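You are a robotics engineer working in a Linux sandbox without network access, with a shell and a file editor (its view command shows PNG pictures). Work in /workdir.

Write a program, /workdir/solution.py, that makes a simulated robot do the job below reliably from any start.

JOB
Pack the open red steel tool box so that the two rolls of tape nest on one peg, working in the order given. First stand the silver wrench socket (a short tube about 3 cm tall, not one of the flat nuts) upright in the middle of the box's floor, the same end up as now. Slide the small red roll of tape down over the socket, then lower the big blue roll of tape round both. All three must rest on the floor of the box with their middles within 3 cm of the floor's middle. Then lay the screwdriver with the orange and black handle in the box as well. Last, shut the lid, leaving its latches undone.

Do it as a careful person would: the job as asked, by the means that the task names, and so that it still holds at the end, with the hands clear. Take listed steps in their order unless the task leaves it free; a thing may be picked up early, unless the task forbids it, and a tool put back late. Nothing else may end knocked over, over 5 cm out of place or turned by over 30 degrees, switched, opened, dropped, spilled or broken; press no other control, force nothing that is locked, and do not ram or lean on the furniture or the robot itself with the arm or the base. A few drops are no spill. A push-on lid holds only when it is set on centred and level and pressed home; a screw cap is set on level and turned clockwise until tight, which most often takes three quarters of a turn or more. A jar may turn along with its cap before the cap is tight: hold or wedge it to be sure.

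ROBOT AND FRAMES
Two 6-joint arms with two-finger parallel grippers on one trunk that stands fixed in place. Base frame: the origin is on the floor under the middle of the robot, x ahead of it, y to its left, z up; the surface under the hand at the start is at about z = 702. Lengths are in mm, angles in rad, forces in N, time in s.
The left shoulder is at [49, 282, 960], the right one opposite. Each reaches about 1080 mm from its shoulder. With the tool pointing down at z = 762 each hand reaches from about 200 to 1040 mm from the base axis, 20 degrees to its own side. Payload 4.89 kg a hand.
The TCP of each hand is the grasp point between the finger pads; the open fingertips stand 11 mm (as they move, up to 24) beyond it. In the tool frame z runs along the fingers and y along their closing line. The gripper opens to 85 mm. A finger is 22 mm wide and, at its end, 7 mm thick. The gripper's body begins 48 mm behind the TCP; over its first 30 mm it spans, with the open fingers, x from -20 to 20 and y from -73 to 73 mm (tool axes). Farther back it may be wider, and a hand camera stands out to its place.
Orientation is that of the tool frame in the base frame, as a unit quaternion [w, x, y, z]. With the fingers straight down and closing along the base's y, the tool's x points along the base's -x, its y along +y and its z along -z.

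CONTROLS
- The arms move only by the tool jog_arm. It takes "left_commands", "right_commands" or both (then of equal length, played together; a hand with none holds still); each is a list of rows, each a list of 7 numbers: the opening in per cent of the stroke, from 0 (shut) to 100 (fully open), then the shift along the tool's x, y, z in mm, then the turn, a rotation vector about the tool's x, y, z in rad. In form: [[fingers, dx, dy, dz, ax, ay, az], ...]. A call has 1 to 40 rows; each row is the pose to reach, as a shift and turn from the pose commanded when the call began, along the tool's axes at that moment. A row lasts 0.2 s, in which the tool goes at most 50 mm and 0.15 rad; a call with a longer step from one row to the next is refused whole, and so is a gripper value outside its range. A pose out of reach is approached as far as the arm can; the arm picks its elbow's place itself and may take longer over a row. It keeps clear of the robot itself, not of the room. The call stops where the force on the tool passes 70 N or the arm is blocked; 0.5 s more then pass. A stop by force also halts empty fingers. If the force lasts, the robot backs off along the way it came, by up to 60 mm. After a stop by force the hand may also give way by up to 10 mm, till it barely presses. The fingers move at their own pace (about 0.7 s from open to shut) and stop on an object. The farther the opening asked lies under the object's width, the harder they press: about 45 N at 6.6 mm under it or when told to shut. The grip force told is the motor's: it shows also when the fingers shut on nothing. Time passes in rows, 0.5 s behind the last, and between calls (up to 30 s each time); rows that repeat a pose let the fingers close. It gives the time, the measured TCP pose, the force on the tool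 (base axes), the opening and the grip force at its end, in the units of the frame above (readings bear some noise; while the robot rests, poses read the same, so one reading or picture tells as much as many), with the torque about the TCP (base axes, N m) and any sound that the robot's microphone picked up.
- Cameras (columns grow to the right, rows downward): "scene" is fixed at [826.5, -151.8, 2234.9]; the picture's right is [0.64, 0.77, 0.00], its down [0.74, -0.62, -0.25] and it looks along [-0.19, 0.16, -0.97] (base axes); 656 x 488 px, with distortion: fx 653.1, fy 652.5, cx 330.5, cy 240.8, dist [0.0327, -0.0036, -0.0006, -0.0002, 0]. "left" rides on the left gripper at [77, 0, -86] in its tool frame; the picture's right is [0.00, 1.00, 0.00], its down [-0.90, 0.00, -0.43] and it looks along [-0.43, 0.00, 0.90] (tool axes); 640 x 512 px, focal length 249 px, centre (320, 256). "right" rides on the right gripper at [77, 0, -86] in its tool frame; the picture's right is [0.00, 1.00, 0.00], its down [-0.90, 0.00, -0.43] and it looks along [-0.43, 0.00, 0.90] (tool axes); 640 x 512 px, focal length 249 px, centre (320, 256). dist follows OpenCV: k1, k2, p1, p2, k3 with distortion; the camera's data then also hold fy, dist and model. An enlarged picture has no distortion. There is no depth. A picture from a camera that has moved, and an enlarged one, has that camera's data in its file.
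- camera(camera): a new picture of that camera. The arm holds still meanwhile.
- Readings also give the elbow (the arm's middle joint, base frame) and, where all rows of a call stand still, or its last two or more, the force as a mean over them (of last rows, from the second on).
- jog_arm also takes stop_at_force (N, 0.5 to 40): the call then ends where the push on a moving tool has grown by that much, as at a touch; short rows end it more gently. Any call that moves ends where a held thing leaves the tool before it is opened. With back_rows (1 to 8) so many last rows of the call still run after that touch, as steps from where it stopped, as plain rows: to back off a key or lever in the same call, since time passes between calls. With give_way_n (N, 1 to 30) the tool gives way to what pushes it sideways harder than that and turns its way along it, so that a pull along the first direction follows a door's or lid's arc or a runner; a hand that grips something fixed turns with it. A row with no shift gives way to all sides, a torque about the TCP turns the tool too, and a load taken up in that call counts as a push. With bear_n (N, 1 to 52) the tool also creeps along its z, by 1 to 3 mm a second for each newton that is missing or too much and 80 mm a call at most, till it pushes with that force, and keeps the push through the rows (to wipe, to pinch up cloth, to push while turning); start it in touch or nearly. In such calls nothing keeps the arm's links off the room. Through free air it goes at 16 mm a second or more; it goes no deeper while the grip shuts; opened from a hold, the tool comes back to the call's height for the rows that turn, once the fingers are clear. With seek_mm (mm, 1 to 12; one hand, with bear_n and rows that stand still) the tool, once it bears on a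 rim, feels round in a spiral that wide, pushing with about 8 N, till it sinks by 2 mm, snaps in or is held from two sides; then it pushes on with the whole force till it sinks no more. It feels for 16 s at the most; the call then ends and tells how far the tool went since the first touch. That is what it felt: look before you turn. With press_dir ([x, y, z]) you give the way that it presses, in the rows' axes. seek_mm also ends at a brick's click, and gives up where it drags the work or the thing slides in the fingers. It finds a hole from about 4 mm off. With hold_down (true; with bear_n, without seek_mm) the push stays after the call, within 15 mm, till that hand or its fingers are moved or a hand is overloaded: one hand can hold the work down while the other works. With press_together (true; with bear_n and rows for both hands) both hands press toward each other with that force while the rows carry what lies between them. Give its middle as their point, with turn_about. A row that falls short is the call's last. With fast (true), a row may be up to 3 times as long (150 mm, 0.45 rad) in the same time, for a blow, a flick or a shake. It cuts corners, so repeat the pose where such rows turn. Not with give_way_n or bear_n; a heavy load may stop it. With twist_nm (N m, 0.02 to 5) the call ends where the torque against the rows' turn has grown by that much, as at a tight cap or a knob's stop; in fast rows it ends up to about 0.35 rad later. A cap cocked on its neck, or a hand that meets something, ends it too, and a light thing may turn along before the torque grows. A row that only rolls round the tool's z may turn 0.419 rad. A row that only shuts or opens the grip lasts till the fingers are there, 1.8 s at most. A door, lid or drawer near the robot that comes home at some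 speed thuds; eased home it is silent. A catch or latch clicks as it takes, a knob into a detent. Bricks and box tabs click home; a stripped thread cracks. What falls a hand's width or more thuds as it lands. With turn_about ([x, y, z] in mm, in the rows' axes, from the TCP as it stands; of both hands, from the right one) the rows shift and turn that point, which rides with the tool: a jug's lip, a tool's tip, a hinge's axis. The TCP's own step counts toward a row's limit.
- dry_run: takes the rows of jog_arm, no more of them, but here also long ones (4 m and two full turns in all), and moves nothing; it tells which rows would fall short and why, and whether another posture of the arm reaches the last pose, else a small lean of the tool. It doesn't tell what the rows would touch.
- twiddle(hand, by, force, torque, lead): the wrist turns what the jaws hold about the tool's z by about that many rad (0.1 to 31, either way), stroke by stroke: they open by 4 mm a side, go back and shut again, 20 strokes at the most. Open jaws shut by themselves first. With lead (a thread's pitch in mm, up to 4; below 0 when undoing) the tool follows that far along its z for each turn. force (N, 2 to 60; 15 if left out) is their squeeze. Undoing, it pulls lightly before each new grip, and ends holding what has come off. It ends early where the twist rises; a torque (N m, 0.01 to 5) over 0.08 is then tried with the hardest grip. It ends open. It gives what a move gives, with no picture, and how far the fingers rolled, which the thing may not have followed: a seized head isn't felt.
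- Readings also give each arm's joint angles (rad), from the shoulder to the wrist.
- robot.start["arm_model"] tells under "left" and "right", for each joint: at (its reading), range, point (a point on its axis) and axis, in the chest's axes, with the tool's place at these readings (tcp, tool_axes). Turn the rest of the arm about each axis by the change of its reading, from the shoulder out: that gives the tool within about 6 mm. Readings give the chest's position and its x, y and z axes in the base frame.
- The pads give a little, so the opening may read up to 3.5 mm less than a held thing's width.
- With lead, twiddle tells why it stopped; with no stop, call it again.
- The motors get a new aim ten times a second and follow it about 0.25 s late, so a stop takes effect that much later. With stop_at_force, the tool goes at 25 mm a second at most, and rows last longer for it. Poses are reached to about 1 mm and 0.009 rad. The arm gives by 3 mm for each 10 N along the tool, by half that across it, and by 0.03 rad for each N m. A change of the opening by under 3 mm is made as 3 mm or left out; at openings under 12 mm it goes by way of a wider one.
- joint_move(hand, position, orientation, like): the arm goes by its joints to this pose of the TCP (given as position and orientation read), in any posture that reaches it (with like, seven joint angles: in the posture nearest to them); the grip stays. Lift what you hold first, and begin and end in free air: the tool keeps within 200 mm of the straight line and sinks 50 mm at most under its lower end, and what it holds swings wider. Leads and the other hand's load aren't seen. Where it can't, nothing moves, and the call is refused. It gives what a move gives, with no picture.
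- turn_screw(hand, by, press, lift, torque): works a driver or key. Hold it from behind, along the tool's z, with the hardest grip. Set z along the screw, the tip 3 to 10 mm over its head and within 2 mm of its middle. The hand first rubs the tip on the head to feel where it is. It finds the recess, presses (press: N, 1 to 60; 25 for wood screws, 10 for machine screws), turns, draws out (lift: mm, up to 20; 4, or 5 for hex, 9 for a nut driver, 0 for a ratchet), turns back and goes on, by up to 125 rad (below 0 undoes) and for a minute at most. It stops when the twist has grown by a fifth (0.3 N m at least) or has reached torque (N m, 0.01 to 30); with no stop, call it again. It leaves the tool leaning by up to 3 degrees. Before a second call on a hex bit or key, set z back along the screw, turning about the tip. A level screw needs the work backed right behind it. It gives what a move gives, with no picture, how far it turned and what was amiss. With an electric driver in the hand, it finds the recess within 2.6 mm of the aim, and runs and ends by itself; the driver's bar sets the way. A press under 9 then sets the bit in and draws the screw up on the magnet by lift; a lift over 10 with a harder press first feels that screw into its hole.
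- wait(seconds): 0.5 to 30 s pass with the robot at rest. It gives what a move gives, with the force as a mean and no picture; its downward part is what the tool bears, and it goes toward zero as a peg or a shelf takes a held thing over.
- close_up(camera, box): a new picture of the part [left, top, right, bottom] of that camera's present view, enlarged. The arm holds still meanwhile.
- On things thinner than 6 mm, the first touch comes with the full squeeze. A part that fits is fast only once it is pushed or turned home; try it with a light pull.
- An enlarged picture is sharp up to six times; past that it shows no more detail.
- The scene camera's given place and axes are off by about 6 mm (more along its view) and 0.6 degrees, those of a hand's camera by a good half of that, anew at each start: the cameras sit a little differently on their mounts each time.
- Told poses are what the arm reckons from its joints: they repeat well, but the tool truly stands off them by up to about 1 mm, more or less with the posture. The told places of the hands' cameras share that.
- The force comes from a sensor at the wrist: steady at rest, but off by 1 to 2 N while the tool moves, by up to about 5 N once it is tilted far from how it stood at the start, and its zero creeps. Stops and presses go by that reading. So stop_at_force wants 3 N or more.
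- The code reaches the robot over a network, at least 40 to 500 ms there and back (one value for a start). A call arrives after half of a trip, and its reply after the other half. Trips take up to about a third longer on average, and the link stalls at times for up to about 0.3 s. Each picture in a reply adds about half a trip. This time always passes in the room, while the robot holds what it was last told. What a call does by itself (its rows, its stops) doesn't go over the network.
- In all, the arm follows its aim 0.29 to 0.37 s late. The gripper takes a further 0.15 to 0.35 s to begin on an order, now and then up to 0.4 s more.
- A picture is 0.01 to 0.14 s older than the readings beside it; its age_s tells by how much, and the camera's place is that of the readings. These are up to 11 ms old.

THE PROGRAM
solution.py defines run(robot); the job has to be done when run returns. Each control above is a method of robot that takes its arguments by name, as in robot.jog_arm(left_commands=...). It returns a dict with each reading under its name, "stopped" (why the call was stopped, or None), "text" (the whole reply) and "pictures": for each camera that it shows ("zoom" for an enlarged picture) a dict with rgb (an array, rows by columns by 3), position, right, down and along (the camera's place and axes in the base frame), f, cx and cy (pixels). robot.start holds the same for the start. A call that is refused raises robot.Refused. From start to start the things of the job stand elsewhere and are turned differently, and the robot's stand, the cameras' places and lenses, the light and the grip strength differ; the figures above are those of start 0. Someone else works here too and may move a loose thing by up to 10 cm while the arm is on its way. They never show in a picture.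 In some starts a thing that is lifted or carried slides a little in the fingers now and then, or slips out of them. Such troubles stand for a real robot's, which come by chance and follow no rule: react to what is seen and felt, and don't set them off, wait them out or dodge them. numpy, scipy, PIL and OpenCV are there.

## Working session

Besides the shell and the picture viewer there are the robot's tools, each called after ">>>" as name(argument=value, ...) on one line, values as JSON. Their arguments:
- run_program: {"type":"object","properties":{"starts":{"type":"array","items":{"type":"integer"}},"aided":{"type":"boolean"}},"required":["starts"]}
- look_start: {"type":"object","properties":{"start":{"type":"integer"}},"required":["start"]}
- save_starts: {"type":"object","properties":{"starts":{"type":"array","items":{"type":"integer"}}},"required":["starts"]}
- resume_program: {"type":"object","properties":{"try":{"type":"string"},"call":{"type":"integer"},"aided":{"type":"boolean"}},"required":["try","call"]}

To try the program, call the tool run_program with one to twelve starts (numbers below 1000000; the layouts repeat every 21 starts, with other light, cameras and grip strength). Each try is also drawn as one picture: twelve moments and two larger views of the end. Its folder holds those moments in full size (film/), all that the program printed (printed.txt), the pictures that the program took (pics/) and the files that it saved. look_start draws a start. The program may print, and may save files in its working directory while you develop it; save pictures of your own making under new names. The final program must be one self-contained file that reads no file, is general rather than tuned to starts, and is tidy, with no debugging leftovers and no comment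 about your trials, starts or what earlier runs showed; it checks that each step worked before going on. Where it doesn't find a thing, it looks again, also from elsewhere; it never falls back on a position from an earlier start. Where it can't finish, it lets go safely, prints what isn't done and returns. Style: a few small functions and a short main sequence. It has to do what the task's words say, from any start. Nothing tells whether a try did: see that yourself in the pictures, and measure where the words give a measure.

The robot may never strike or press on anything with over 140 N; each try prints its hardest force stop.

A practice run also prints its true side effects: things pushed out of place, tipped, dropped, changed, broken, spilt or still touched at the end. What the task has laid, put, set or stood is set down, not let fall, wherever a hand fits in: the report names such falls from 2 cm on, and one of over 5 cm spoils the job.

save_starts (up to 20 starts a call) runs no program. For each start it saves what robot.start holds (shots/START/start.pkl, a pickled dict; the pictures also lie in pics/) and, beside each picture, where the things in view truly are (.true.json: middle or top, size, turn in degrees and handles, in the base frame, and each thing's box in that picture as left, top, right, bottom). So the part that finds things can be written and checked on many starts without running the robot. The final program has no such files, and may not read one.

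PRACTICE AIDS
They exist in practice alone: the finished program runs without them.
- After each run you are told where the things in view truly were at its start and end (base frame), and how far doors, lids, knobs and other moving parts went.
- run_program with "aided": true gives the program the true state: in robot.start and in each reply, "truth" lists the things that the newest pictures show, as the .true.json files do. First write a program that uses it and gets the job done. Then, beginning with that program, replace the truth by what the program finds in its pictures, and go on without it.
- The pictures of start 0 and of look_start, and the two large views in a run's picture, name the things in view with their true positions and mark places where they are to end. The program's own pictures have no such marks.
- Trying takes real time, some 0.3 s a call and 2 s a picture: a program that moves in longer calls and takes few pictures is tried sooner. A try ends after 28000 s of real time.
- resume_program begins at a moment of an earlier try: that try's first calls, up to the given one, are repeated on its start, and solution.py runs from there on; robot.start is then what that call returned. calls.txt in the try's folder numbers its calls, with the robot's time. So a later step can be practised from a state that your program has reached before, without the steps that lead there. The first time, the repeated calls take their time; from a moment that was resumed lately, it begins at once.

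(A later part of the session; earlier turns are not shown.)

```bash
cd /workdir; sed -n 1,430p solution.py
```

```text
"""Pack the tool box: socket, red tape round it, blue tape round both, screwdriver, lid.

Lengths are in mm and angles in rad.  A hand pose is [x, y, z, yaw, lean_x, lean_y]: the tool
points straight down, is leaned about its own level axes and then turned about the vertical.
"""
from collections import Counter
from contextlib import suppress
from dataclasses import dataclass, replace
from itertools import combinations, product

import cv2
import numpy as np
from scipy import ndimage, optimize
from scipy.spatial.transform import Rotation

UP = np.array([0.0, 0.0, 1.0])
TOOL_DOWN = np.diag([-1.0, 1.0, -1.0])
CAMERA_PLACE = np.array([77.0, 0.0, -86.0])
CAMERA_AXES = np.array([[0, -0.902, -0.432], [1, 0, 0], [0, -0.432, 0.902]])
SIDE = {"left": 1, "right": -1}
OTHER = {"left": "right", "right": "left"}
STROKE, LID_GAP = 85.2, 60
BENCH = 702.0
LOOK_HEIGHT, CARRY_HEIGHT = 385, 180            # of the hand over the bench
LOOK_TURNS = np.outer(np.radians([-135, -45, 45, 135]), [0, 0, 0, 1, 0, 0])

BOX_DEPTH, BOX_LENGTH, BOX_RIM, BOX_FLOOR = 240, 382, 76, 3
HINGE, LID_REACH, LID_SKIRT = 123, 243, 22


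class Trouble(Exception):
    """A step that could not be done."""


class Mishap(Trouble):
    """A trouble that is no fault of the way the step was tried."""


# ---------------------------------------------------------------- geometry

def turn(vector):
    """Rotation matrices for rotation vectors of any leading shape."""
    vector = np.asarray(vector, float)
    return Rotation.from_rotvec(vector.reshape(-1, 3)).as_matrix().reshape(vector.shape + (3,))


def heading(angle):
    return np.stack([np.cos(angle), np.sin(angle), np.zeros_like(angle)], -1)


def wrap(angle):
    return (angle + np.pi) % (2 * np.pi) - np.pi


def length(vector):
    return np.linalg.norm(vector, axis=-1)


def apart(one, other):
    """The level distance between places."""
    return length(one[..., :2] - other[..., :2])


def first(items):
    return items[0]


def tool_axes(pose):
    return turn(pose[..., 3:4] * UP) @ turn(pose[..., [4, 5, 3]] * [1, 1, 0]) @ TOOL_DOWN


def as_pose(position, axes):
    quaternion = Rotation.from_matrix(axes @ TOOL_DOWN).as_quat()
    yaw = 2 * np.arctan2(quaternion[..., 2:3], quaternion[..., 3:])
    lean = Rotation.from_matrix(turn(-yaw * UP) @ axes @ TOOL_DOWN).as_rotvec()
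    return np.concatenate([position, yaw, lean[..., :2]], -1)


def shifted(pose, by):
    return pose + np.r_[by, 0, 0, 0]


def at_height(pose, z):
    return np.where(np.arange(6) == 2, z, pose)


def interpolate(poses, step, turn_step):
    """The poses after the first one, with enough between them to keep each step short."""
    path = []
    for a, b in zip(poses, poses[1:]):
        steps = int(max(length((b - a)[:3]) / step, length((b - a)[3:]) / turn_step)) + 1
        path.extend(np.linspace(a, b, steps + 1)[1:])


def slab(origin, axes, *spans):
    """A cuboid as (middle, axes, half size), from its span along each of the axes."""
    spans = np.array(spans, float)
    return origin + axes @ spans.mean(1), axes, np.ptp(spans, axis=1) / 2


def slab_distance(points, slabs):
    distance = np.inf
    for middle, axes, half in slabs:
        over = np.abs((points - middle) @ axes) - half
        distance = np.minimum(distance, length(np.maximum(over, 0)) + np.minimum(over.max(-1), 0))
    return distance


@dataclass
class Box:
    """The tool box; its x points from the middle to the hinge, its y along the hinge."""
    middle: np.ndarray
    yaw: float
    opening: float

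    @property
    def axes(self):
        return turn(self.yaw * UP)

    def point(self, local):
        return self.middle + np.asarray(local) @ self.axes.T

    def local(self, points):
        return (points[..., :3] - self.middle) @ self.axes

    def holds(self, point):
        """Whether the point is over the box's floor."""
        x, y, _ = abs(self.local(point))
        return x < BOX_DEPTH / 2 and y < BOX_LENGTH / 2

    def lid(self, opening):
        """The hinge and the lid's axes: when it is shut, they are those of the box."""
        return self.point([HINGE, 0, BOX_RIM]), self.axes @ turn([0, opening, 0])

    def slabs(self):
        """The walls, the latches, the lid and its handle."""
        x, y = BOX_DEPTH / 2, BOX_LENGTH / 2
        spans = []
        for s in (-1, 1):
            spans += [((s * (x - 2), s * x), (-y, y), (0, BOX_RIM)),
                      ((-x, x), (s * (y - 2), s * y), (0, BOX_RIM)),
                      ((-x - 46, -x), (s * 126, s * 154), (40, 68))]
        lid = self.lid(self.opening)
        return [*(slab(self.middle, self.axes, *span) for span in spans),
                slab(*lid, (-LID_REACH - 8, 0), (-y, y), (0, LID_SKIRT)),
                slab(*lid, (-130, -116), (-65, 65), (0, 55))]

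    def surroundings(self):
        """Slabs for whatever may stand close round the box."""
        x, y = BOX_DEPTH / 2 + 10, BOX_LENGTH / 2 + 10
        return [slab(self.middle, self.axes, *span, (0, 150)) for s in (-1, 1) for span in
                (((s * x, s * (x + 140)), (-y, y)), ((-x, x), (s * y, s * (y + 140))))]


# ---------------------------------------------------------------- the robot's body

BEAM = slab(np.zeros(3), np.eye(3), (-140, 160), (-560, 560), (700, 800))


def arm_base(hand):
    return np.array([60.0, 420.0 * SIDE[hand], 960.0])


def fingertip(gap):
    """How far the fingertips stand beyond the TCP at this opening."""
    return np.sqrt(57 ** 2 - (gap / 2 - 6) ** 2) - 33


def gripper_balls(gap):
    """Balls (x, y, z, radius) in the tool's frame that cover the hand and its camera."""
    y, z = gap / 2, fingertip(gap)
    knuckle, shoulder = np.array([0, y + 19, z - 49, 14]), [0, 54 + 0.14 * gap, -64 - gap / 4, 14]
    finger = [[7, y + 4, z - 4, 4], [-7, y + 4, z - 4, 4], [4, y + 7, z - 14, 7],
              [-4, y + 7, z - 14, 7], [0, y + 7, z - 28, 10], [0, y + 6, z - 48, 19],
              *np.linspace(knuckle, shoulder, 3), [0, 20, -80, 28]]
    body = [[0, 0, depth, 41] for depth in (-130, -170, -210, -242, -270)]
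    fittings = [[-42, 0, -98, 24], [81, 0, -97, 20], [55, 0, -110, 10]]
    return np.vstack([finger, np.multiply(finger, [1, -1, 1, 1]), body, fittings])


def wrist_place(hand, poses):
    """Where the wrist is at these poses, and the bearing of the arm's plane."""
    wrist = poses[..., :3] - 242 * tool_axes(poses)[..., 2]
    x, y, _ = np.moveaxis(wrist - arm_base(hand), -1, 0)
    return wrist, np.arctan2(y, x) + SIDE[hand] * np.arcsin(np.minimum(134 / np.hypot(x, y), 1))


def arm_balls(hand, poses):
    """Middles and radii of balls that cover the arm, and whether it reaches the poses."""
    base, axes = arm_base(hand), tool_axes(poses)
    wrist, bearing = wrist_place(hand, poses)
    out, across = heading(bearing), heading(bearing + np.pi / 2)
    link = np.cross(axes[..., 2], across)
    bend = length(link)
    link = link / bend[..., None]
    inward = -SIDE[hand] * across
    corner = wrist - 100 * link
    ahead, up = ((corner - base) * out).sum(-1), (corner - base)[..., 2]
    span = np.hypot(ahead, up)
    cosine = np.clip((425 ** 2 + span ** 2 - 392 ** 2) / (2 * 425 * span), -1, 1)
    rise = (np.arctan2(up, ahead) + np.arccos(cosine))[..., None]
    elbow = base + 425 * (np.cos(rise) * out + np.sin(rise) * UP)
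    reached = ((span > 230) & (span < 806) & (ahead > 60) & (bend > 0.4)
               & ((link * axes[..., 0]).sum(-1) < np.cos(0.25)))
    links = [(corner - 22 * link, wrist - 45 * link, 3, 43),
             (corner - 45 * inward, corner - 145 * inward, 3, 46),
             (corner - 127 * inward, elbow, 10, 48),
             (base + 138 * inward, elbow + 138 * inward, 6, 68)]
    middles = np.concatenate([np.linspace(a, b, n, axis=-2) for a, b, n, _ in links], -2)
    return middles, np.concatenate([[radius] * n for _, _, n, radius in links]), reached


def carried(poses, balls):
    """Where balls that ride on the tool are at these poses."""
    return poses[..., None, :3] + balls[:, :3] @ np.swapaxes(tool_axes(poses), -1, -2)


def body_balls(hand, poses, balls):
    """Middles and radii of the tool's balls and the arm's, and whether the poses are reached."""
    arm, radii, reached = arm_balls(hand, poses)
    reached &= (arm[..., 2] - radii).min(-1) > BENCH + 95
    return np.concatenate([carried(poses, balls), arm], -2), np.r_[balls[:, 3], radii], reached


def unwound(hand, pose):
    """The same pose, with the yaw that the wrist reaches without passing its end stop."""
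    bearing = wrist_place(hand, pose)[1]
    return np.r_[pose[:3], bearing + wrap(pose[3] - bearing), pose[4:]]


def parking(hand):
    return np.array([440.0, 680.0 * SIDE[hand], 1200.0, 0, 0, 0])


def clearance(hand, poses, balls, slabs, margin=30):
    """The least room between the arm and the slabs or the parked arm; -inf out of reach."""
    middles, radii, reached = body_balls(hand, poses, balls)
    room = slab_distance(middles, [BEAM, *slabs])
    parked = body_balls(OTHER[hand], parking(OTHER[hand]), gripper_balls(STROKE))
    for middle, radius in zip(*parked[:2]):
        if radius > 40:
            room = np.minimum(room, length(middles - middle) - radius - margin)
    return np.where(reached, (room - radii).min(-1), -np.inf)


def vantage(hand, place):
    """The pose, as nearly above the place as may be, at which the hand can turn round."""
    base = arm_base(hand)[:2]
    far = apart(place, base)
    nearest = base + (place[:2] - base) * np.clip(far, 310, 810) / far
    for xy in np.linspace(nearest, [500, 300 * SIDE[hand]], 40):
        pose = np.r_[xy, BENCH + LOOK_HEIGHT, 0, 0, 0]
        pose[3] = wrist_place(hand, pose)[1]
        if clearance(hand, pose + LOOK_TURNS, gripper_balls(STROKE), []).min() > 5:
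            break
    return pose


# ---------------------------------------------------------------- the things and how to hold them

@dataclass(frozen=True)
class Thing:
    """A thing stands at a spot [x, y, z of its foot, yaw] and is gripped across its y."""
    name: str
    radius: float
    height: float
    width: float            # between the pads
    opening: float          # of the fingers on their way in
    grip_height: float      # of the gripped point
    grip_depth: float       # from that point to the fingertips
    seen_at: float          # the height at which its looks are matched
    extent: float           # the radius of what is matched
    grip_offset: float = 0  # of the gripped point from the middle
    core: tuple = ()        # inner and outer radius of a roll's card core

    def balls(self, spots):
        """Middles and radii of balls that cover the thing at these spots."""
        along = np.linspace(-34, 152, 11) if self is DRIVER else np.zeros(1)
        middles = spots[..., None, :3] + along[:, None] * heading(spots[..., 3:])
        return middles + self.height / 2 * UP, np.where(along < 40, self.radius, 5)


SOCKET = Thing("socket", 11.5, 28, 22, 46, 15, 10, 14, 24)
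LYING_SOCKET = replace(SOCKET, height=22, grip_height=11, grip_depth=7, seen_at=17)
RED_TAPE = Thing("red tape", 31, 19, 62, 82, 11, 7, 19, 26, core=(17.2, 20.4))
BLUE_TAPE = Thing("blue tape", 56, 25, 18, 40, 17, 7, 25, 46, grip_offset=47, core=(38, 41))
FILLED_BLUE_TAPE = replace(BLUE_TAPE, grip_height=23, grip_depth=3)
DRIVER = Thing("screwdriver", 17, 31, 32, 52, 16, 12, 22, 60)
THINGS = SOCKET, RED_TAPE, BLUE_TAPE, DRIVER


@dataclass
class Move:
    """One hand takes a thing from a spot to a target, by these two poses."""
    thing: Thing
    hand: str
    spot: np.ndarray
    target: np.ndarray
    grip: np.ndarray
    release: np.ndarray


def grip_poses(thing, spots, lean, roll, aside):
    """The hand's poses that hold the thing at these spots."""
    yaw = spots[..., 3:]
    poses = np.concatenate([spots[..., :3], yaw + roll, 0 * yaw, 0 * yaw + lean], -1)
    corner = abs(np.sin(lean)) * (4 if thing.grip_offset else 11)
    poses[..., :3] += thing.grip_offset * heading(yaw[..., 0] + np.pi / 2)
    poses[..., :3] += aside * heading(poses[..., 3]) + (thing.grip_height + corner) * UP
    poses[..., :3] -= (fingertip(thing.width) - thing.grip_depth) * tool_axes(poses)[..., 2]
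    return poses


def on_far_edge(releases, targets):
    """The poses that rest the blue roll on its far edge alone.

    The inner finger then stays above the red roll; between the two it would wedge them.
    """
    outward = heading(targets[..., 3] + np.pi / 2)
    tilt = turn(0.14 * np.cross(outward, UP))
    edge = targets[..., :3] - BLUE_TAPE.radius * outward
    position = edge + (tilt @ (releases[..., :3] - edge)[..., None])[..., 0]
    return as_pose(position, tilt @ tool_axes(releases))


def any_way_round(position):
    return np.column_stack([np.tile(position[:3], (24, 1)), np.radians(range(0, 360, 15))])


def driver_targets(box, ring):
    """The spots on the box's floor where the screwdriver lies farthest from walls and rolls."""
    places = product(range(-70, 71, 10), (-100, 100, -110, 110, -120, 120))
    spots = np.array([[*box.point([x, y, BOX_FLOOR]), box.yaw + yaw]
                      for (x, y), yaw in product(places, np.radians(range(0, 360, 10)))])
    middles, radii = DRIVER.balls(spots)
    to_wall = ([BOX_DEPTH / 2, BOX_LENGTH / 2] - abs(box.local(middles)[..., :2])).min(-1) - 2
    room = (np.minimum(to_wall, apart(middles, ring) - BLUE_TAPE.radius) - radii).min(-1)
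    return spots[np.argsort(-room)[:40]]


def level_ways(thing, spot, targets, cost=0):
    """Ways (cost, spots, grips, targets, releases) to move the thing without tipping it.

    A lying socket may be held aslant and off centre, to get it away from a wall.
    """
    lying = thing is LYING_SOCKET
    spots = spot[None] if lying or thing is DRIVER else any_way_round(spot)
    for hold in product(sorted(np.linspace(-0.6, 0.6, 13), key=abs),
                        np.radians(range(0, 360, 45 if lying else 180)),
                        (0, -9, 9) if lying else (0,)):
        lean, roll, aside = np.abs(hold)
        awkward = lean * (40 if thing.grip_offset else 15) + abs(3 * np.sin(2 * roll)) + aside / 2
        yield (cost + awkward,
               spots, grip_poses(thing, spots, *hold), targets, grip_poses(thing, targets, *hold))


def tipping_ways(spots, lying, targets):
    """Ways to tip the socket by a quarter turn; a lying one comes up with the end at its yaw.

    The pads reach as far over it as their corners can while they stay off the bench.
    """
    def poses(spots, lean, other_lean, other_middle):
        poses = np.column_stack([spots, 0 * spots[:, 3], 0 * spots[:, 3] + lean])
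        height, other_height = 2.5 + 11 * abs(np.sin([lean, other_lean]))
        poses[:, :3] += (other_height - other_middle) * np.sign(lean) * heading(spots[:, 3])
        poses[:, :3] += height * UP - fingertip(SOCKET.width) * tool_axes(poses)[..., 2]
        return poses

    now, then = (10.5, 14) if lying else (14, 10.5)
    for before, after, flip in ((0.96, -0.61, 0), (-0.61, 0.96, np.pi)):
        yield (0, spots, poses(spots + [0, 0, 0, flip], before, after, then),
               targets, poses(targets, after, before, now))


def merit(hand, poses, balls, box, clutter):
    """How good it is to come straight down to the poses; -inf where the arm cannot.

    Room counts most while it is scarce, and a wrist near its middle is a little better.
    """
    shaft = np.linspace(poses, at_height(poses, BENCH + CARRY_HEIGHT), 3)
    far_out = balls if box.holds(poses[0]) else balls[balls[:, 2] < -200]
    room = np.minimum(clearance(hand, shaft, balls, box.slabs()).min(0),
                      clearance(hand, poses, far_out, box.surroundings()))
    room = np.where(room > -4, np.minimum(room, clutter.room(poses, balls)), -np.inf)
    roll = abs(wrap(poses[..., 3] - wrist_place(hand, poses)[1]))
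    return np.minimum(room, 10) + 0.15 * np.minimum(room, 30) - 0.4 * roll


def distrust(hand, poses, failed):
    """The cost of poses that are like those at which this hand or the other has failed."""
    cost, axes = 0, tool_axes(poses)
    for which, pose in failed:
        alike = (abs((axes * tool_axes(pose)).sum(-2)) > 0.96).all(-1) & (apart(poses, pose) < 15)
        cost += 15 * alike + 5 * (hand == which) * (apart(poses, pose) < 60)
    return cost


def best_move(thing, ways, box, source, goal, failed):
    """The best of the ways for either hand; source and goal are the clutter at their ends."""
    balls, best, move = gripper_balls(thing.opening), -np.inf, None
    for (cost, spots, grips, targets, releases), hand in product(ways, SIDE):
        if best > 29 - cost:
            continue
        take = merit(hand, grips, balls, box, source) - distrust(hand, grips, failed)
        give = merit(hand, releases, balls, box, goal)
        if thing is BLUE_TAPE:
            give = np.minimum(give, merit(hand, on_far_edge(releases, targets), balls, box, goal))
        give -= distrust(hand, releases, failed)
        i, j = take.argmax(), give.argmax()
        if take[i] + give[j] - cost > best:
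            best = take[i] + give[j] - cost
            move = Move(thing, hand, spots[i], targets[j], grips[i], releases[j])
    if move is None:
        raise Trouble(f"no hand can move the {thing.name} as it must")
    return move


def handiest(spots, lying, box, clutter):
    """Those of the spots from which the socket can best be tipped."""
    merits = [merit(hand, way[2], gripper_balls(SOCKET.opening), box, clutter)
              for way, hand in product(tipping_ways(spots, lying, spots), SIDE)]
    return spots[np.argsort(-np.max(merits, 0))[:40]]


def lid_path(box, edge, slant, lead, flip):
    """Hand poses that come from above, straddle the lid's edge and all but shut it.

    The fingers come at the point edge from the side slant (0 is the front), and at first
    leaned by lead toward the lid's outside.  Once the lid has tipped onto the lower pad,
```

>>> run_program(starts=[89,90,91,92,93,94,95,96,97,98,99])

```text
start 89: the program ran to its end; ended at 567 s after 271 calls; force stops 0; side effects: none; picture: runs/052_start89/film.png
truly, at the start (base frame, mm): socket middle [430.0, 9.0, 716.0], turned -143.0 degrees; red tool box top [789.0, 139.0, 705.0], turned -91.0 degrees; insulating tape middle [354.0, -213.0, 711.0], turned 42.0 degrees; masking tape middle [703.0, -344.0, 714.0], turned 158.0 degrees; cross screwdriver middle [522.0, -76.0, 717.0], turned 66.0 degrees; tool box lid middle [955.0, 135.0, 896.0], turned to 100.0 degrees (shut 0.0, open 100.0); crimper anvil middle [624.0, 226.0, 819.0], slid to -0.0 (shut 0.0, open 11.0); rubber mallet middle [494.0, 197.0, 732.0], turned -127.0 degrees; left tool box latch middle [649.0, 282.0, 754.0], turned to 55.3 degrees (shut 0.0, open 60.0); crimper jaws middle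 [588.0, 222.0, 728.0], turned to -0.0 degrees (shut 0.0, open 6.0); right tool box latch middle [642.0, 3.0, 752.0], turned to 60.0 degrees (shut 0.0, open 60.0); corner bead crimper middle [604.0, 366.0, 746.0], turned -84.0 degrees; spark plugs carton middle [665.0, -175.0, 729.0], turned -99.0 degrees
truly, at the end (base frame, mm): cross screwdriver middle [784.0, 57.0, 720.0], turned 149.0 degrees; tool box lid middle [788.0, 139.0, 799.0], turned to -0.0 degrees (shut 0.0, open 100.0); fuel bottle cap middle [700.0, -750.0, 886.0], turned -90.0 degrees
truly, parts that move: tool box lid turns from 0 (shut) to 100 (open) degrees: 100 at the start, -0 to 100 on the way, -0 at the end; crimper anvil slides from 0 (shut) to 11 (open) mm: -0 at the start, -0 to -0 on the way, -0 at the end; left tool box latch turns from 0 (shut) to 60 (open) degrees: 55.3 at the start, 55.3 to 55.5 on the way, 55.3 at the end; crimper jaws turns from 0 (shut) to 6 (open) degrees: -0 at the start, -0 to -0 on the way, -0 at the end; right tool box latch turns from 0 (shut) to 60 (open) degrees: 60 at the start, 60 to 60 on the way, 60 at the end; white hub carton right flap turns from -90 (shut) to 176 (open) degrees: 175 at the start, 175 to 175 on the way, 175 at the end; green brake pad box lid turns from 0 (shut) to 150 (open) degrees: -0 at the start, -0 to -0 on the way, -0 at the end
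trying again: the socket has been moved
done: the box is packed and shut

start 90: the program ran to its end; ended at 543 s after 236 calls; force stops 0; side effects: none; picture: runs/052_start90/film.png
truly, at the start (base frame, mm): socket middle [281.0, -269.0, 716.0], turned -5.0 degrees; red tool box top [739.0, 139.0, 705.0], turned -91.0 degrees; insulating tape middle [352.0, -305.0, 711.0], turned -22.0 degrees; masking tape middle [490.0, -407.0, 714.0], turned -109.0 degrees; cross screwdriver middle [403.0, -40.0, 717.0], turned -158.0 degrees; tool box lid middle [905.0, 136.0, 896.0], turned to 100.0 degrees (shut 0.0, open 100.0); crimper anvil middle [574.0, 226.0, 819.0], slid to -0.0 (shut 0.0, open 11.0); spark plugs carton middle [615.0, -175.0, 729.0], turned -99.0 degrees; right tool box latch middle [592.0, 3.0, 752.0], turned to 60.0 degrees (shut 0.0, open 60.0); left tool box latch middle [599.0, 282.0, 754.0], turned to 55.3 degrees (shut 0.0, open 60.0); rubber mallet middle [444.0, 197.0, 732.0], turned -127.0 degrees; crimper jaws middle [538.0, 222.0, 728.0], turned to -0.0 degrees (shut 0.0, open 6.0)
truly, at the end (base frame, mm): insulating tape middle [741.0, 139.0, 714.0], turned 83.0 degrees; tool box lid middle [738.0, 139.0, 799.0], turned to -0.0 degrees (shut 0.0, open 100.0); fuel bottle cap middle [650.0, -750.0, 886.0], turned -90.0 degrees
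truly, parts that move: tool box lid turns from 0 (shut) to 100 (open) degrees: 100 at the start, -0 to 100 on the way, -0 at the end; crimper anvil slides from 0 (shut) to 11 (open) mm: -0 at the start, -0 to -0 on the way, -0 at the end; right tool box latch turns from 0 (shut) to 60 (open) degrees: 60 at the start, 60 to 60 on the way, 60 at the end; left tool box latch turns from 0 (shut) to 60 (open) degrees: 55.3 at the start, 54.9 to 55.4 on the way, 54.9 at the end; crimper jaws turns from 0 (shut) to 6 (open) degrees: -0 at the start, -0 to -0 on the way, -0 at the end; white hub carton right flap turns from -90 (shut) to 176 (open) degrees: 175 at the start, 175 to 175 on the way, 175 at the end; green brake pad box lid turns from 0 (shut) to 150 (open) degrees: -0 at the start, -0 to -0 on the way, -0 at the end; white hub carton left flap turns from -90 (shut) to 176 (open) degrees: 175.5 at the start, 175.5 to 175.5 on the way, 175.5 at the end
done: the box is packed and shut

start 91: the program ran to its end; ended at 553 s after 237 calls; force stops 0; side effects: none; picture: runs/052_start91/film.png
truly, at the start (base frame, mm): socket middle [408.0, -200.0, 716.0], turned 146.0 degrees; red tool box top [739.0, 139.0, 705.0], turned -91.0 degrees; insulating tape middle [369.0, -429.0, 711.0], turned 174.0 degrees; masking tape middle [594.0, -395.0, 714.0], turned 11.0 degrees; cross screwdriver middle [330.0, -81.0, 717.0], turned -148.0 degrees; tool box lid middle [905.0, 136.0, 896.0], turned to 100.0 degrees (shut 0.0, open 100.0); crimper anvil middle [574.0, 226.0, 819.0], slid to -0.0 (shut 0.0, open 11.0); left tool box latch middle [599.0, 282.0, 754.0], turned to 55.3 degrees (shut 0.0, open 60.0); rubber mallet middle [444.0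, 197.0, 732.0], turned -127.0 degrees; crimper jaws middle [538.0, 222.0, 728.0], turned to -0.0 degrees (shut 0.0, open 6.0); corner bead crimper middle [554.0, 366.0, 746.0], turned -84.0 degrees; right tool box latch middle [592.0, 3.0, 752.0], turned to 60.0 degrees (shut 0.0, open 60.0)
truly, at the end (base frame, mm): socket middle [739.0, 140.0, 719.0], turned 151.0 degrees; insulating tape middle [739.0, 140.0, 714.0], turned 128.0 degrees; tool box lid middle [738.0, 139.0, 799.0], turned to -0.0 degrees (shut 0.0, open 100.0); fuel bottle cap middle [650.0, -750.0, 886.0], turned -90.0 degrees
truly, parts that move: tool box lid turns from 0 (shut) to 100 (open) degrees: 100 at the start, -0 to 100 on the way, -0 at the end; crimper anvil slides from 0 (shut) to 11 (open) mm: -0 at the start, -0 to -0 on the way, -0 at the end; left tool box latch turns from 0 (shut) to 60 (open) degrees: 55.3 at the start, 54.9 to 55.4 on the way, 54.9 at the end; crimper jaws turns from 0 (shut) to 6 (open) degrees: -0 at the start, -0 to -0 on the way, -0 at the end; right tool box latch turns from 0 (shut) to 60 (open) degrees: 60 at the start, 60 to 60 on the way, 60 at the end; white hub carton right flap turns from -90 (shut) to 176 (open) degrees: 175 at the start, 175 to 175 on the way, 175 at the end; green brake pad box lid turns from 0 (shut) to 150 (open) degrees: -0 at the start, -0 to -0 on the way, -0 at the end; white hub carton left flap turns from -90 (shut) to 176 (open) degrees: 175.5 at the start, 175.5 to 175.5 on the way, 175.5 at the end
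done: the box is packed and shut

start 92: the program ran to its end; ended at 537 s after 234 calls; force stops 0; side effects: none; picture: runs/052_start92/film.png
truly, at the start (base frame, mm): socket middle [262.0, -255.0, 716.0], turned 19.0 degrees; red tool box top [739.0, 189.0, 705.0], turned -91.0 degrees; insulating tape middle [346.0, -95.0, 711.0], turned 165.0 degrees; masking tape middle [451.0, -433.0, 714.0], turned -107.0 degrees; cross screwdriver middle [334.0, 25.0, 717.0], turned 6.0 degrees; tool box lid middle [905.0, 186.0, 896.0], turned to 100.0 degrees (shut 0.0, open 100.0); crimper anvil middle [574.0, 276.0, 819.0], slid to -0.0 (shut 0.0, open 11.0); right tool box latch middle [592.0, 53.0, 752.0], turned to 60.0 degrees (shut 0.0, open 60.0); left tool box latch middle [599.0, 332.0, 754.0], turned to 55.3 degrees (shut 0.0, open 60.0); crimper jaws middle [538.0, 272.0, 728.0], turned to -0.0 degrees (shut 0.0, open 6.0); rubber mallet middle [444.0, 247.0, 732.0], turned -127.0 degrees; red tool box middle [739.0, 189.0, 740.0], turned -91.0 degrees; corner bead crimper middle [554.0, 416.0, 746.0], turned -84.0 degrees
truly, at the end (base frame, mm): cross screwdriver middle [697.0, 254.0, 720.0], turned -122.0 degrees; tool box lid middle [738.0, 189.0, 799.0], turned to -0.0 degrees (shut 0.0, open 100.0); fuel bottle cap middle [650.0, -700.0, 886.0], turned -90.0 degrees
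truly, parts that move: tool box lid turns from 0 (shut) to 100 (open) degrees: 100 at the start, -0 to 100 on the way, -0 at the end; crimper anvil slides from 0 (shut) to 11 (open) mm: -0 at the start, -0 to -0 on the way, -0 at the end; right tool box latch turns from 0 (shut) to 60 (open) degrees: 60 at the start, 60 to 60 on the way, 60 at the end; left tool box latch turns from 0 (shut) to 60 (open) degrees: 55.3 at the start, 55.3 to 55.5 on the way, 55.5 at the end; crimper jaws turns from 0 (shut) to 6 (open) degrees: -0 at the start, -0 to -0 on the way, -0 at the end; white hub carton right flap turns from -90 (shut) to 176 (open) degrees: 175 at the start, 175 to 175 on the way, 175 at the end; green brake pad box lid turns from 0 (shut) to 150 (open) degrees: -0 at the start, -0 to -0 on the way, -0 at the end; blue brake pad box lid turns from 0 (shut) to 150 (open) degrees: -0 at the start, -0 to -0 on the way, -0 at the end
done: the box is packed and shut

start 93: the program ran to its end; ended at 583 s after 265 calls; force stops 0; side effects: none; picture: runs/052_start93/film.png
truly, at the start (base frame, mm): socket middle [383.0, -89.0, 716.0], turned -48.0 degrees; red tool box top [789.0, 189.0, 705.0], turned -91.0 degrees; insulating tape middle [525.0, -191.0, 711.0], turned -79.0 degrees; masking tape middle [385.0, -374.0, 714.0], turned -25.0 degrees; cross screwdriver middle [408.0, -30.0, 717.0], turned -2.0 degrees; tool box lid middle [955.0, 185.0, 896.0], turned to 100.0 degrees (shut 0.0, open 100.0); crimper anvil middle [624.0, 276.0, 819.0], slid to -0.0 (shut 0.0, open 11.0); spark plugs carton middle [665.0, -125.0, 729.0], turned -99.0 degrees; left tool box latch middle [649.0, 332.0, 754.0], turned to 55.3 degrees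 (shut 0.0, open 60.0); rubber mallet middle [494.0, 247.0, 732.0], turned -127.0 degrees; crimper jaws middle [588.0, 272.0, 728.0], turned to -0.0 degrees (shut 0.0, open 6.0); corner bead crimper middle [604.0, 416.0, 746.0], turned -84.0 degrees; right tool box latch middle [642.0, 53.0, 752.0], turned to 60.0 degrees (shut 0.0, open 60.0)
truly, at the end (base frame, mm): cross screwdriver middle [742.0, 116.0, 720.0], turned 119.0 degrees; tool box lid middle [788.0, 189.0, 799.0], turned to -0.0 degrees (shut 0.0, open 100.0); fuel bottle cap middle [700.0, -700.0, 886.0], turned -90.0 degrees
truly, parts that move: tool box lid turns from 0 (shut) to 100 (open) degrees: 100 at the start, -0 to 100 on the way, -0 at the end; crimper anvil slides from 0 (shut) to 11 (open) mm: -0 at the start, -0 to -0 on the way, -0 at the end; left tool box latch turns from 0 (shut) to 60 (open) degrees: 55.3 at the start, 55 to 55.4 on the way, 55 at the end; crimper jaws turns from 0 (shut) to 6 (open) degrees: -0 at the start, -0 to -0 on the way, -0 at the end; right tool box latch turns from 0 (shut) to 60 (open) degrees: 60 at the start, 60 to 60 on the way, 60 at the end; white hub carton right flap turns from -90 (shut) to 176 (open) degrees: 175 at the start, 175 to 175 on the way, 175 at the end; green brake pad box lid turns from 0 (shut) to 150 (open) degrees: -0 at the start, -0 to -0 on the way, -0 at the end; blue brake pad box lid turns from 0 (shut) to 150 (open) degrees: -0 at the start, -0 to -0 on the way, -0 at the end
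trying again: the blue tape could not be gripped
done: the box is packed and shut

start 94: the program ran to its end; ended at 670 s after 277 calls; force stops 0; side effects: none; picture: runs/052_start94/film.png
truly, at the start (base frame, mm): socket middle [499.0, 64.0, 716.0], turned -104.0 degrees; red tool box top [724.0, 228.0, 705.0], turned 89.0 degrees; insulating tape middle [323.0, 6.0, 711.0], turned 26.0 degrees; masking tape middle [483.0, -244.0, 714.0], turned -40.0 degrees; cross screwdriver middle [340.0, 80.0, 717.0], turned 0.0 degrees; tool box lid middle [558.0, 233.0, 896.0], turned to 100.0 degrees (shut 0.0, open 100.0); crimper anvil middle [518.0, 344.0, 819.0], slid to -0.0 (shut 0.0, open 11.0); rubber mallet middle [394.0, 303.0, 732.0], turned -126.0 degrees; crimper jaws middle [483.0, 339.0, 728.0], turned to -0.0 degrees (shut 0.0, open 6.0); corner bead crimper middle [495.0, 484.0, 746.0], turned -82.0 degrees; spark plugs carton middle [565.0, -75.0, 729.0], turned -99.0 degrees
truly, at the end (base frame, mm): socket middle [721.0, 230.0, 719.0], turned -15.0 degrees; red tool box top [724.0, 228.0, 705.0], turned 88.0 degrees; insulating tape middle [720.0, 232.0, 714.0], turned 86.0 degrees; masking tape middle [719.0, 233.0, 717.0], turned 20.0 degrees; tool box lid middle [724.0, 228.0, 799.0], turned to -0.0 degrees (shut 0.0, open 100.0); fuel bottle cap middle [600.0, -650.0, 886.0], turned -90.0 degrees
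truly, parts that move: tool box lid turns from 0 (shut) to 100 (open) degrees: 100 at the start, -0 to 100 on the way, -0 at the end; crimper anvil slides from 0 (shut) to 11 (open) mm: -0 at the start, -0 to -0 on the way, -0 at the end; crimper jaws turns from 0 (shut) to 6 (open) degrees: -0 at the start, -0 to -0 on the way, -0 at the end; left tool box latch turns from 0 (shut) to 60 (open) degrees: 60 at the start, 60 to 60 on the way, 60 at the end; right tool box latch turns from 0 (shut) to 60 (open) degrees: 60 at the start, 60 to 60 on the way, 60 at the end; white hub carton right flap turns from -90 (shut) to 176 (open) degrees: 175 at the start, 175 to 175 on the way, 175 at the end
trying again: the right hand finds no free way
done: the box is packed and shut

start 95: the program ran to its end; ended at 1039 s after 474 calls; force stops 0; side effects: none; picture: runs/052_start95/film.png
truly, at the start (base frame, mm): socket middle [458.0, -186.0, 716.0], turned 39.0 degrees; red tool box top [739.0, 189.0, 705.0], turned -91.0 degrees; insulating tape middle [312.0, -145.0, 711.0], turned 52.0 degrees; masking tape middle [305.0, -281.0, 714.0], turned 170.0 degrees; cross screwdriver middle [252.0, 16.0, 717.0], turned 90.0 degrees; tool box lid middle [905.0, 186.0, 896.0], turned to 100.0 degrees (shut 0.0, open 100.0); crimper anvil middle [574.0, 276.0, 819.0], slid to -0.0 (shut 0.0, open 11.0); left tool box latch middle [599.0, 332.0, 754.0], turned to 55.3 degrees (shut 0.0, open 60.0); rubber mallet middle [444.0, 247.0, 732.0], turned -127.0 degrees; corner bead crimper middle [554.0, 416.0, 746.0], turned -84.0 degrees; crimper jaws middle [538.0, 272.0, 728.0], turned to -0.0 degrees (shut 0.0, open 6.0); spark plugs carton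 middle [615.0, -125.0, 729.0], turned -99.0 degrees; blue brake pad box lid middle [633.0, 537.0, 756.0], turned to -0.0 degrees (shut 0.0, open 150.0)
truly, at the end (base frame, mm): cross screwdriver middle [738.0, 96.0, 720.0], turned 158.0 degrees; tool box lid middle [738.0, 189.0, 799.0], turned to -0.0 degrees (shut 0.0, open 100.0); fuel bottle cap middle [650.0, -700.0, 886.0], turned -90.0 degrees
truly, parts that move: tool box lid turns from 0 (shut) to 100 (open) degrees: 100 at the start, -0 to 100 on the way, -0 at the end; crimper anvil slides from 0 (shut) to 11 (open) mm: -0 at the start, -0 to -0 on the way, -0 at the end; left tool box latch turns from 0 (shut) to 60 (open) degrees: 55.3 at the start, 55.3 to 55.5 on the way, 55.5 at the end; crimper jaws turns from 0 (shut) to 6 (open) degrees: -0 at the start, -0 to -0 on the way, -0 at the end; blue brake pad box lid turns from 0 (shut) to 150 (open) degrees: -0 at the start, -0 to -0 on the way, -0 at the end; right tool box latch turns from 0 (shut) to 60 (open) degrees: 60 at the start, 60 to 60 on the way, 60 at the end; white hub carton right flap turns from -90 (shut) to 176 (open) degrees: 175 at the start, 175 to 175 on the way, 175 at the end; green brake pad box lid turns from 0 (shut) to 150 (open) degrees: -0 at the start, -0 to -0 on the way, -0 at the end
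trying again: a thing slipped out of the fingers
trying again: a thing slipped out of the fingers
trying again: a thing slipped out of the fingers
trying again: a thing slipped out of the fingers
done: the box is packed and shut

start 96: the program ran to its end; ended at 502 s after 231 calls; force stops 0; side effects: none; picture: runs/052_start96/film.png
truly, at the start (base frame, mm): socket middle [277.0, -207.0, 716.0], turned 101.0 degrees; red tool box top [739.0, 189.0, 705.0], turned -91.0 degrees; insulating tape middle [297.0, -115.0, 711.0], turned 87.0 degrees; masking tape middle [409.0, -296.0, 714.0], turned 67.0 degrees; cross screwdriver middle [418.0, 2.0, 717.0], turned -17.0 degrees; tool box lid middle [905.0, 186.0, 896.0], turned to 100.0 degrees (shut 0.0, open 100.0); crimper anvil middle [574.0, 276.0, 819.0], slid to -0.0 (shut 0.0, open 11.0); spark plugs carton middle [615.0, -125.0, 729.0], turned -99.0 degrees; right tool box latch middle [592.0, 53.0, 752.0], turned to 60.0 degrees (shut 0.0, open 60.0); left tool box latch middle [599.0, 332.0, 754.0], turned to 55.3 degrees (shut 0.0, open 60.0); rubber mallet middle [444.0, 247.0, 732.0], turned -127.0 degrees; crimper jaws middle [538.0, 272.0, 728.0], turned to -0.0 degrees (shut 0.0, open 6.0)
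truly, at the end (base frame, mm): cross screwdriver middle [692.0, 116.0, 720.0], turned 120.0 degrees; tool box lid middle [738.0, 189.0, 799.0], turned to -0.0 degrees (shut 0.0, open 100.0); fuel bottle cap middle [650.0, -700.0, 886.0], turned -90.0 degrees
truly, parts that move: tool box lid turns from 0 (shut) to 100 (open) degrees: 100 at the start, -0 to 100 on the way, -0 at the end; crimper anvil slides from 0 (shut) to 11 (open) mm: -0 at the start, -0 to -0 on the way, -0 at the end; right tool box latch turns from 0 (shut) to 60 (open) degrees: 60 at the start, 60 to 60 on the way, 60 at the end; left tool box latch turns from 0 (shut) to 60 (open) degrees: 55.3 at the start, 55.3 to 55.5 on the way, 55.5 at the end; crimper jaws turns from 0 (shut) to 6 (open) degrees: -0 at the start, -0 to -0 on the way, -0 at the end; white hub carton right flap turns from -90 (shut) to 176 (open) degrees: 175 at the start, 175 to 175 on the way, 175 at the end; green brake pad box lid turns from 0 (shut) to 150 (open) degrees: -0 at the start, -0 to -0 on the way, -0 at the end; blue brake pad box lid turns from 0 (shut) to 150 (open) degrees: -0 at the start, -0 to -0 on the way, -0 at the end
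done: the box is packed and shut

start 97: the program ran to its end; ended at 700 s after 296 calls; force stops 0; side effects: none; picture: runs/052_start97/film.png
truly, at the start (base frame, mm): socket middle [276.0, -134.0, 716.0], turned -175.0 degrees; red tool box top [739.0, 139.0, 705.0], turned -91.0 degrees; insulating tape middle [376.0, -458.0, 711.0], turned -91.0 degrees; masking tape middle [523.0, -352.0, 714.0], turned -66.0 degrees; cross screwdriver middle [398.0, -69.0, 717.0], turned -41.0 degrees; tool box lid middle [905.0, 136.0, 896.0], turned to 100.0 degrees (shut 0.0, open 100.0); crimper anvil middle [574.0, 226.0, 819.0], slid to -0.0 (shut 0.0, open 11.0); spark plugs carton middle [615.0, -175.0, 729.0], turned -99.0 degrees; right tool box latch middle [592.0, 3.0, 752.0], turned to 60.0 degrees (shut 0.0, open 60.0)
truly, at the end (base frame, mm): socket middle [740.0, 140.0, 719.0], turned -170.0 degrees; insulating tape middle [740.0, 142.0, 714.0], turned -110.0 degrees; masking tape middle [740.0, 140.0, 717.0], turned -30.0 degrees; tool box lid middle [738.0, 139.0, 799.0], turned to -0.0 degrees (shut 0.0, open 100.0); fuel bottle cap middle [650.0, -750.0, 886.0], turned -90.0 degrees
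truly, parts that move: tool box lid turns from 0 (shut) to 100 (open) degrees: 100 at the start, -0 to 100 on the way, -0 at the end; crimper anvil slides from 0 (shut) to 11 (open) mm: -0 at the start, -0 to -0 on the way, -0 at the end; right tool box latch turns from 0 (shut) to 60 (open) degrees: 60 at the start, 60 to 60 on the way, 60 at the end; crimper jaws turns from 0 (shut) to 6 (open) degrees: -0 at the start, -0 to -0 on the way, -0 at the end; left tool box latch turns from 0 (shut) to 60 (open) degrees: 55.3 at the start, 55 to 55.4 on the way, 55 at the end; white hub carton right flap turns from -90 (shut) to 176 (open) degrees: 175 at the start, 175 to 175 on the way, 175 at the end; green brake pad box lid turns from 0 (shut) to 150 (open) degrees: -0 at the start, -0 to -0 on the way, -0 at the end; blue brake pad box lid turns from 0 (shut) to 150 (open) degrees: -0 at the start, -0 to -0 on the way, -0 at the end
trying again: a thing slipped out of the fingers
done: the box is packed and shut

start 98: the program ran to its end; ended at 694 s after 279 calls; force stops 0; side effects: none; picture: runs/052_start98/film.png
truly, at the start (base frame, mm): socket middle [222.0, -198.0, 716.0], turned 6.0 degrees; red tool box top [689.0, 189.0, 705.0], turned -91.0 degrees; insulating tape middle [307.0, -49.0, 711.0], turned -11.0 degrees; masking tape middle [612.0, -310.0, 714.0], turned -177.0 degrees; cross screwdriver middle [384.0, 26.0, 717.0], turned 5.0 degrees; tool box lid middle [855.0, 186.0, 896.0], turned to 100.0 degrees (shut 0.0, open 100.0); crimper anvil middle [524.0, 276.0, 819.0], slid to -0.0 (shut 0.0, open 11.0); left tool box latch middle [549.0, 332.0, 754.0], turned to 55.3 degrees (shut 0.0, open 60.0); rubber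 mallet middle [394.0, 247.0, 732.0], turned -127.0 degrees; crimper jaws middle [488.0, 272.0, 728.0], turned to -0.0 degrees (shut 0.0, open 6.0); corner bead crimper middle [504.0, 416.0, 746.0], turned -84.0 degrees; red tool box middle [689.0, 189.0, 740.0], turned -91.0 degrees; right tool box latch middle [542.0, 53.0, 752.0], turned to 60.0 degrees (shut 0.0, open 60.0); blue brake pad box lid middle [583.0, 537.0, 756.0], turned to -0.0 degrees (shut 0.0, open 150.0); blue brake pad box middle [606.0, 539.0, 732.0], turned -84.0 degrees; green brake pad box lid middle [746.0, 542.0, 763.0], turned to -0.0 degrees (shut 0.0, open 150.0)
truly, at the end (base frame, mm): insulating tape middle [692.0, 189.0, 714.0], turned 49.0 degrees; tool box lid middle [688.0, 189.0, 799.0], turned to -0.0 degrees (shut 0.0, open 100.0); fuel bottle cap middle [600.0, -700.0, 886.0], turned -90.0 degrees
truly, parts that move: tool box lid turns from 0 (shut) to 100 (open) degrees: 100 at the start, -0 to 100 on the way, -0 at the end; crimper anvil slides from 0 (shut) to 11 (open) mm: -0 at the start, -0 to -0 on the way, -0 at the end; left tool box latch turns from 0 (shut) to 60 (open) degrees: 55.3 at the start, 55.3 to 55.5 on the way, 55.5 at the end; crimper jaws turns from 0 (shut) to 6 (open) degrees: -0 at the start, -0 to -0 on the way, -0 at the end; right tool box latch turns from 0 (shut) to 60 (open) degrees: 60 at the start, 60 to 60 on the way, 60 at the end; blue brake pad box lid turns from 0 (shut) to 150 (open) degrees: -0 at the start, -0 to -0 on the way, -0 at the end; green brake pad box lid turns from 0 (shut) to 150 (open) degrees: -0 at the start, -0 to -0 on the way, -0 at the end; white hub carton right flap turns from -90 (shut) to 176 (open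) degrees: 175 at the start, 175 to 175 on the way, 175 at the end
trying again: the socket has been moved
done: the box is packed and shut

start 99: the program ran to its end; ended at 546 s after 231 calls; force stops 0; side effects: none; picture: runs/052_start99/film.png
truly, at the start (base frame, mm): socket middle [348.0, 10.0, 716.0], turned -42.0 degrees; red tool box top [739.0, 239.0, 705.0], turned -91.0 degrees; insulating tape middle [513.0, -32.0, 711.0], turned -88.0 degrees; masking tape middle [391.0, -257.0, 714.0], turned 56.0 degrees; cross screwdriver middle [390.0, 80.0, 717.0], turned 0.0 degrees; tool box lid middle [905.0, 236.0, 896.0], turned to 100.0 degrees (shut 0.0, open 100.0); crimper anvil middle [574.0, 326.0, 819.0], slid to -0.0 (shut 0.0, open 11.0); rubber mallet middle [444.0, 297.0, 732.0], turned -127.0 degrees; left tool box latch middle [599.0, 382.0, 754.0], turned to 55.3 degrees (shut 0.0, open 60.0); spark plugs carton middle [615.0, -75.0, 729.0], turned -99.0 degrees; crimper jaws middle [538.0, 322.0, 728.0], turned to -0.0 degrees (shut 0.0, open 6.0)
truly, at the end (base frame, mm): cross screwdriver middle [742.0, 320.0, 720.0], turned -161.0 degrees; tool box lid middle [738.0, 239.0, 799.0], turned to -0.0 degrees (shut 0.0, open 100.0); fuel bottle cap middle [650.0, -650.0, 886.0], turned -90.0 degrees
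truly, parts that move: tool box lid turns from 0 (shut) to 100 (open) degrees: 100 at the start, -0 to 100 on the way, -0 at the end; crimper anvil slides from 0 (shut) to 11 (open) mm: -0 at the start, -0 to -0 on the way, -0 at the end; left tool box latch turns from 0 (shut) to 60 (open) degrees: 55.3 at the start, 55.3 to 55.5 on the way, 55.5 at the end; crimper jaws turns from 0 (shut) to 6 (open) degrees: -0 at the start, -0 to -0 on the way, -0 at the end; right tool box latch turns from 0 (shut) to 60 (open) degrees: 60 at the start, 60 to 60 on the way, 60 at the end; white hub carton right flap turns from -90 (shut) to 176 (open) degrees: 175 at the start, 175 to 175 on the way, 175 at the end; green brake pad box lid turns from 0 (shut) to 150 (open) degrees: -0 at the start, -0 to -0 on the way, -0 at the end; blue brake pad box lid turns from 0 (shut) to 150 (open) degrees: -0 at the start, -0 to -0 on the way, -0 at the end
done: the box is packed and shut
```

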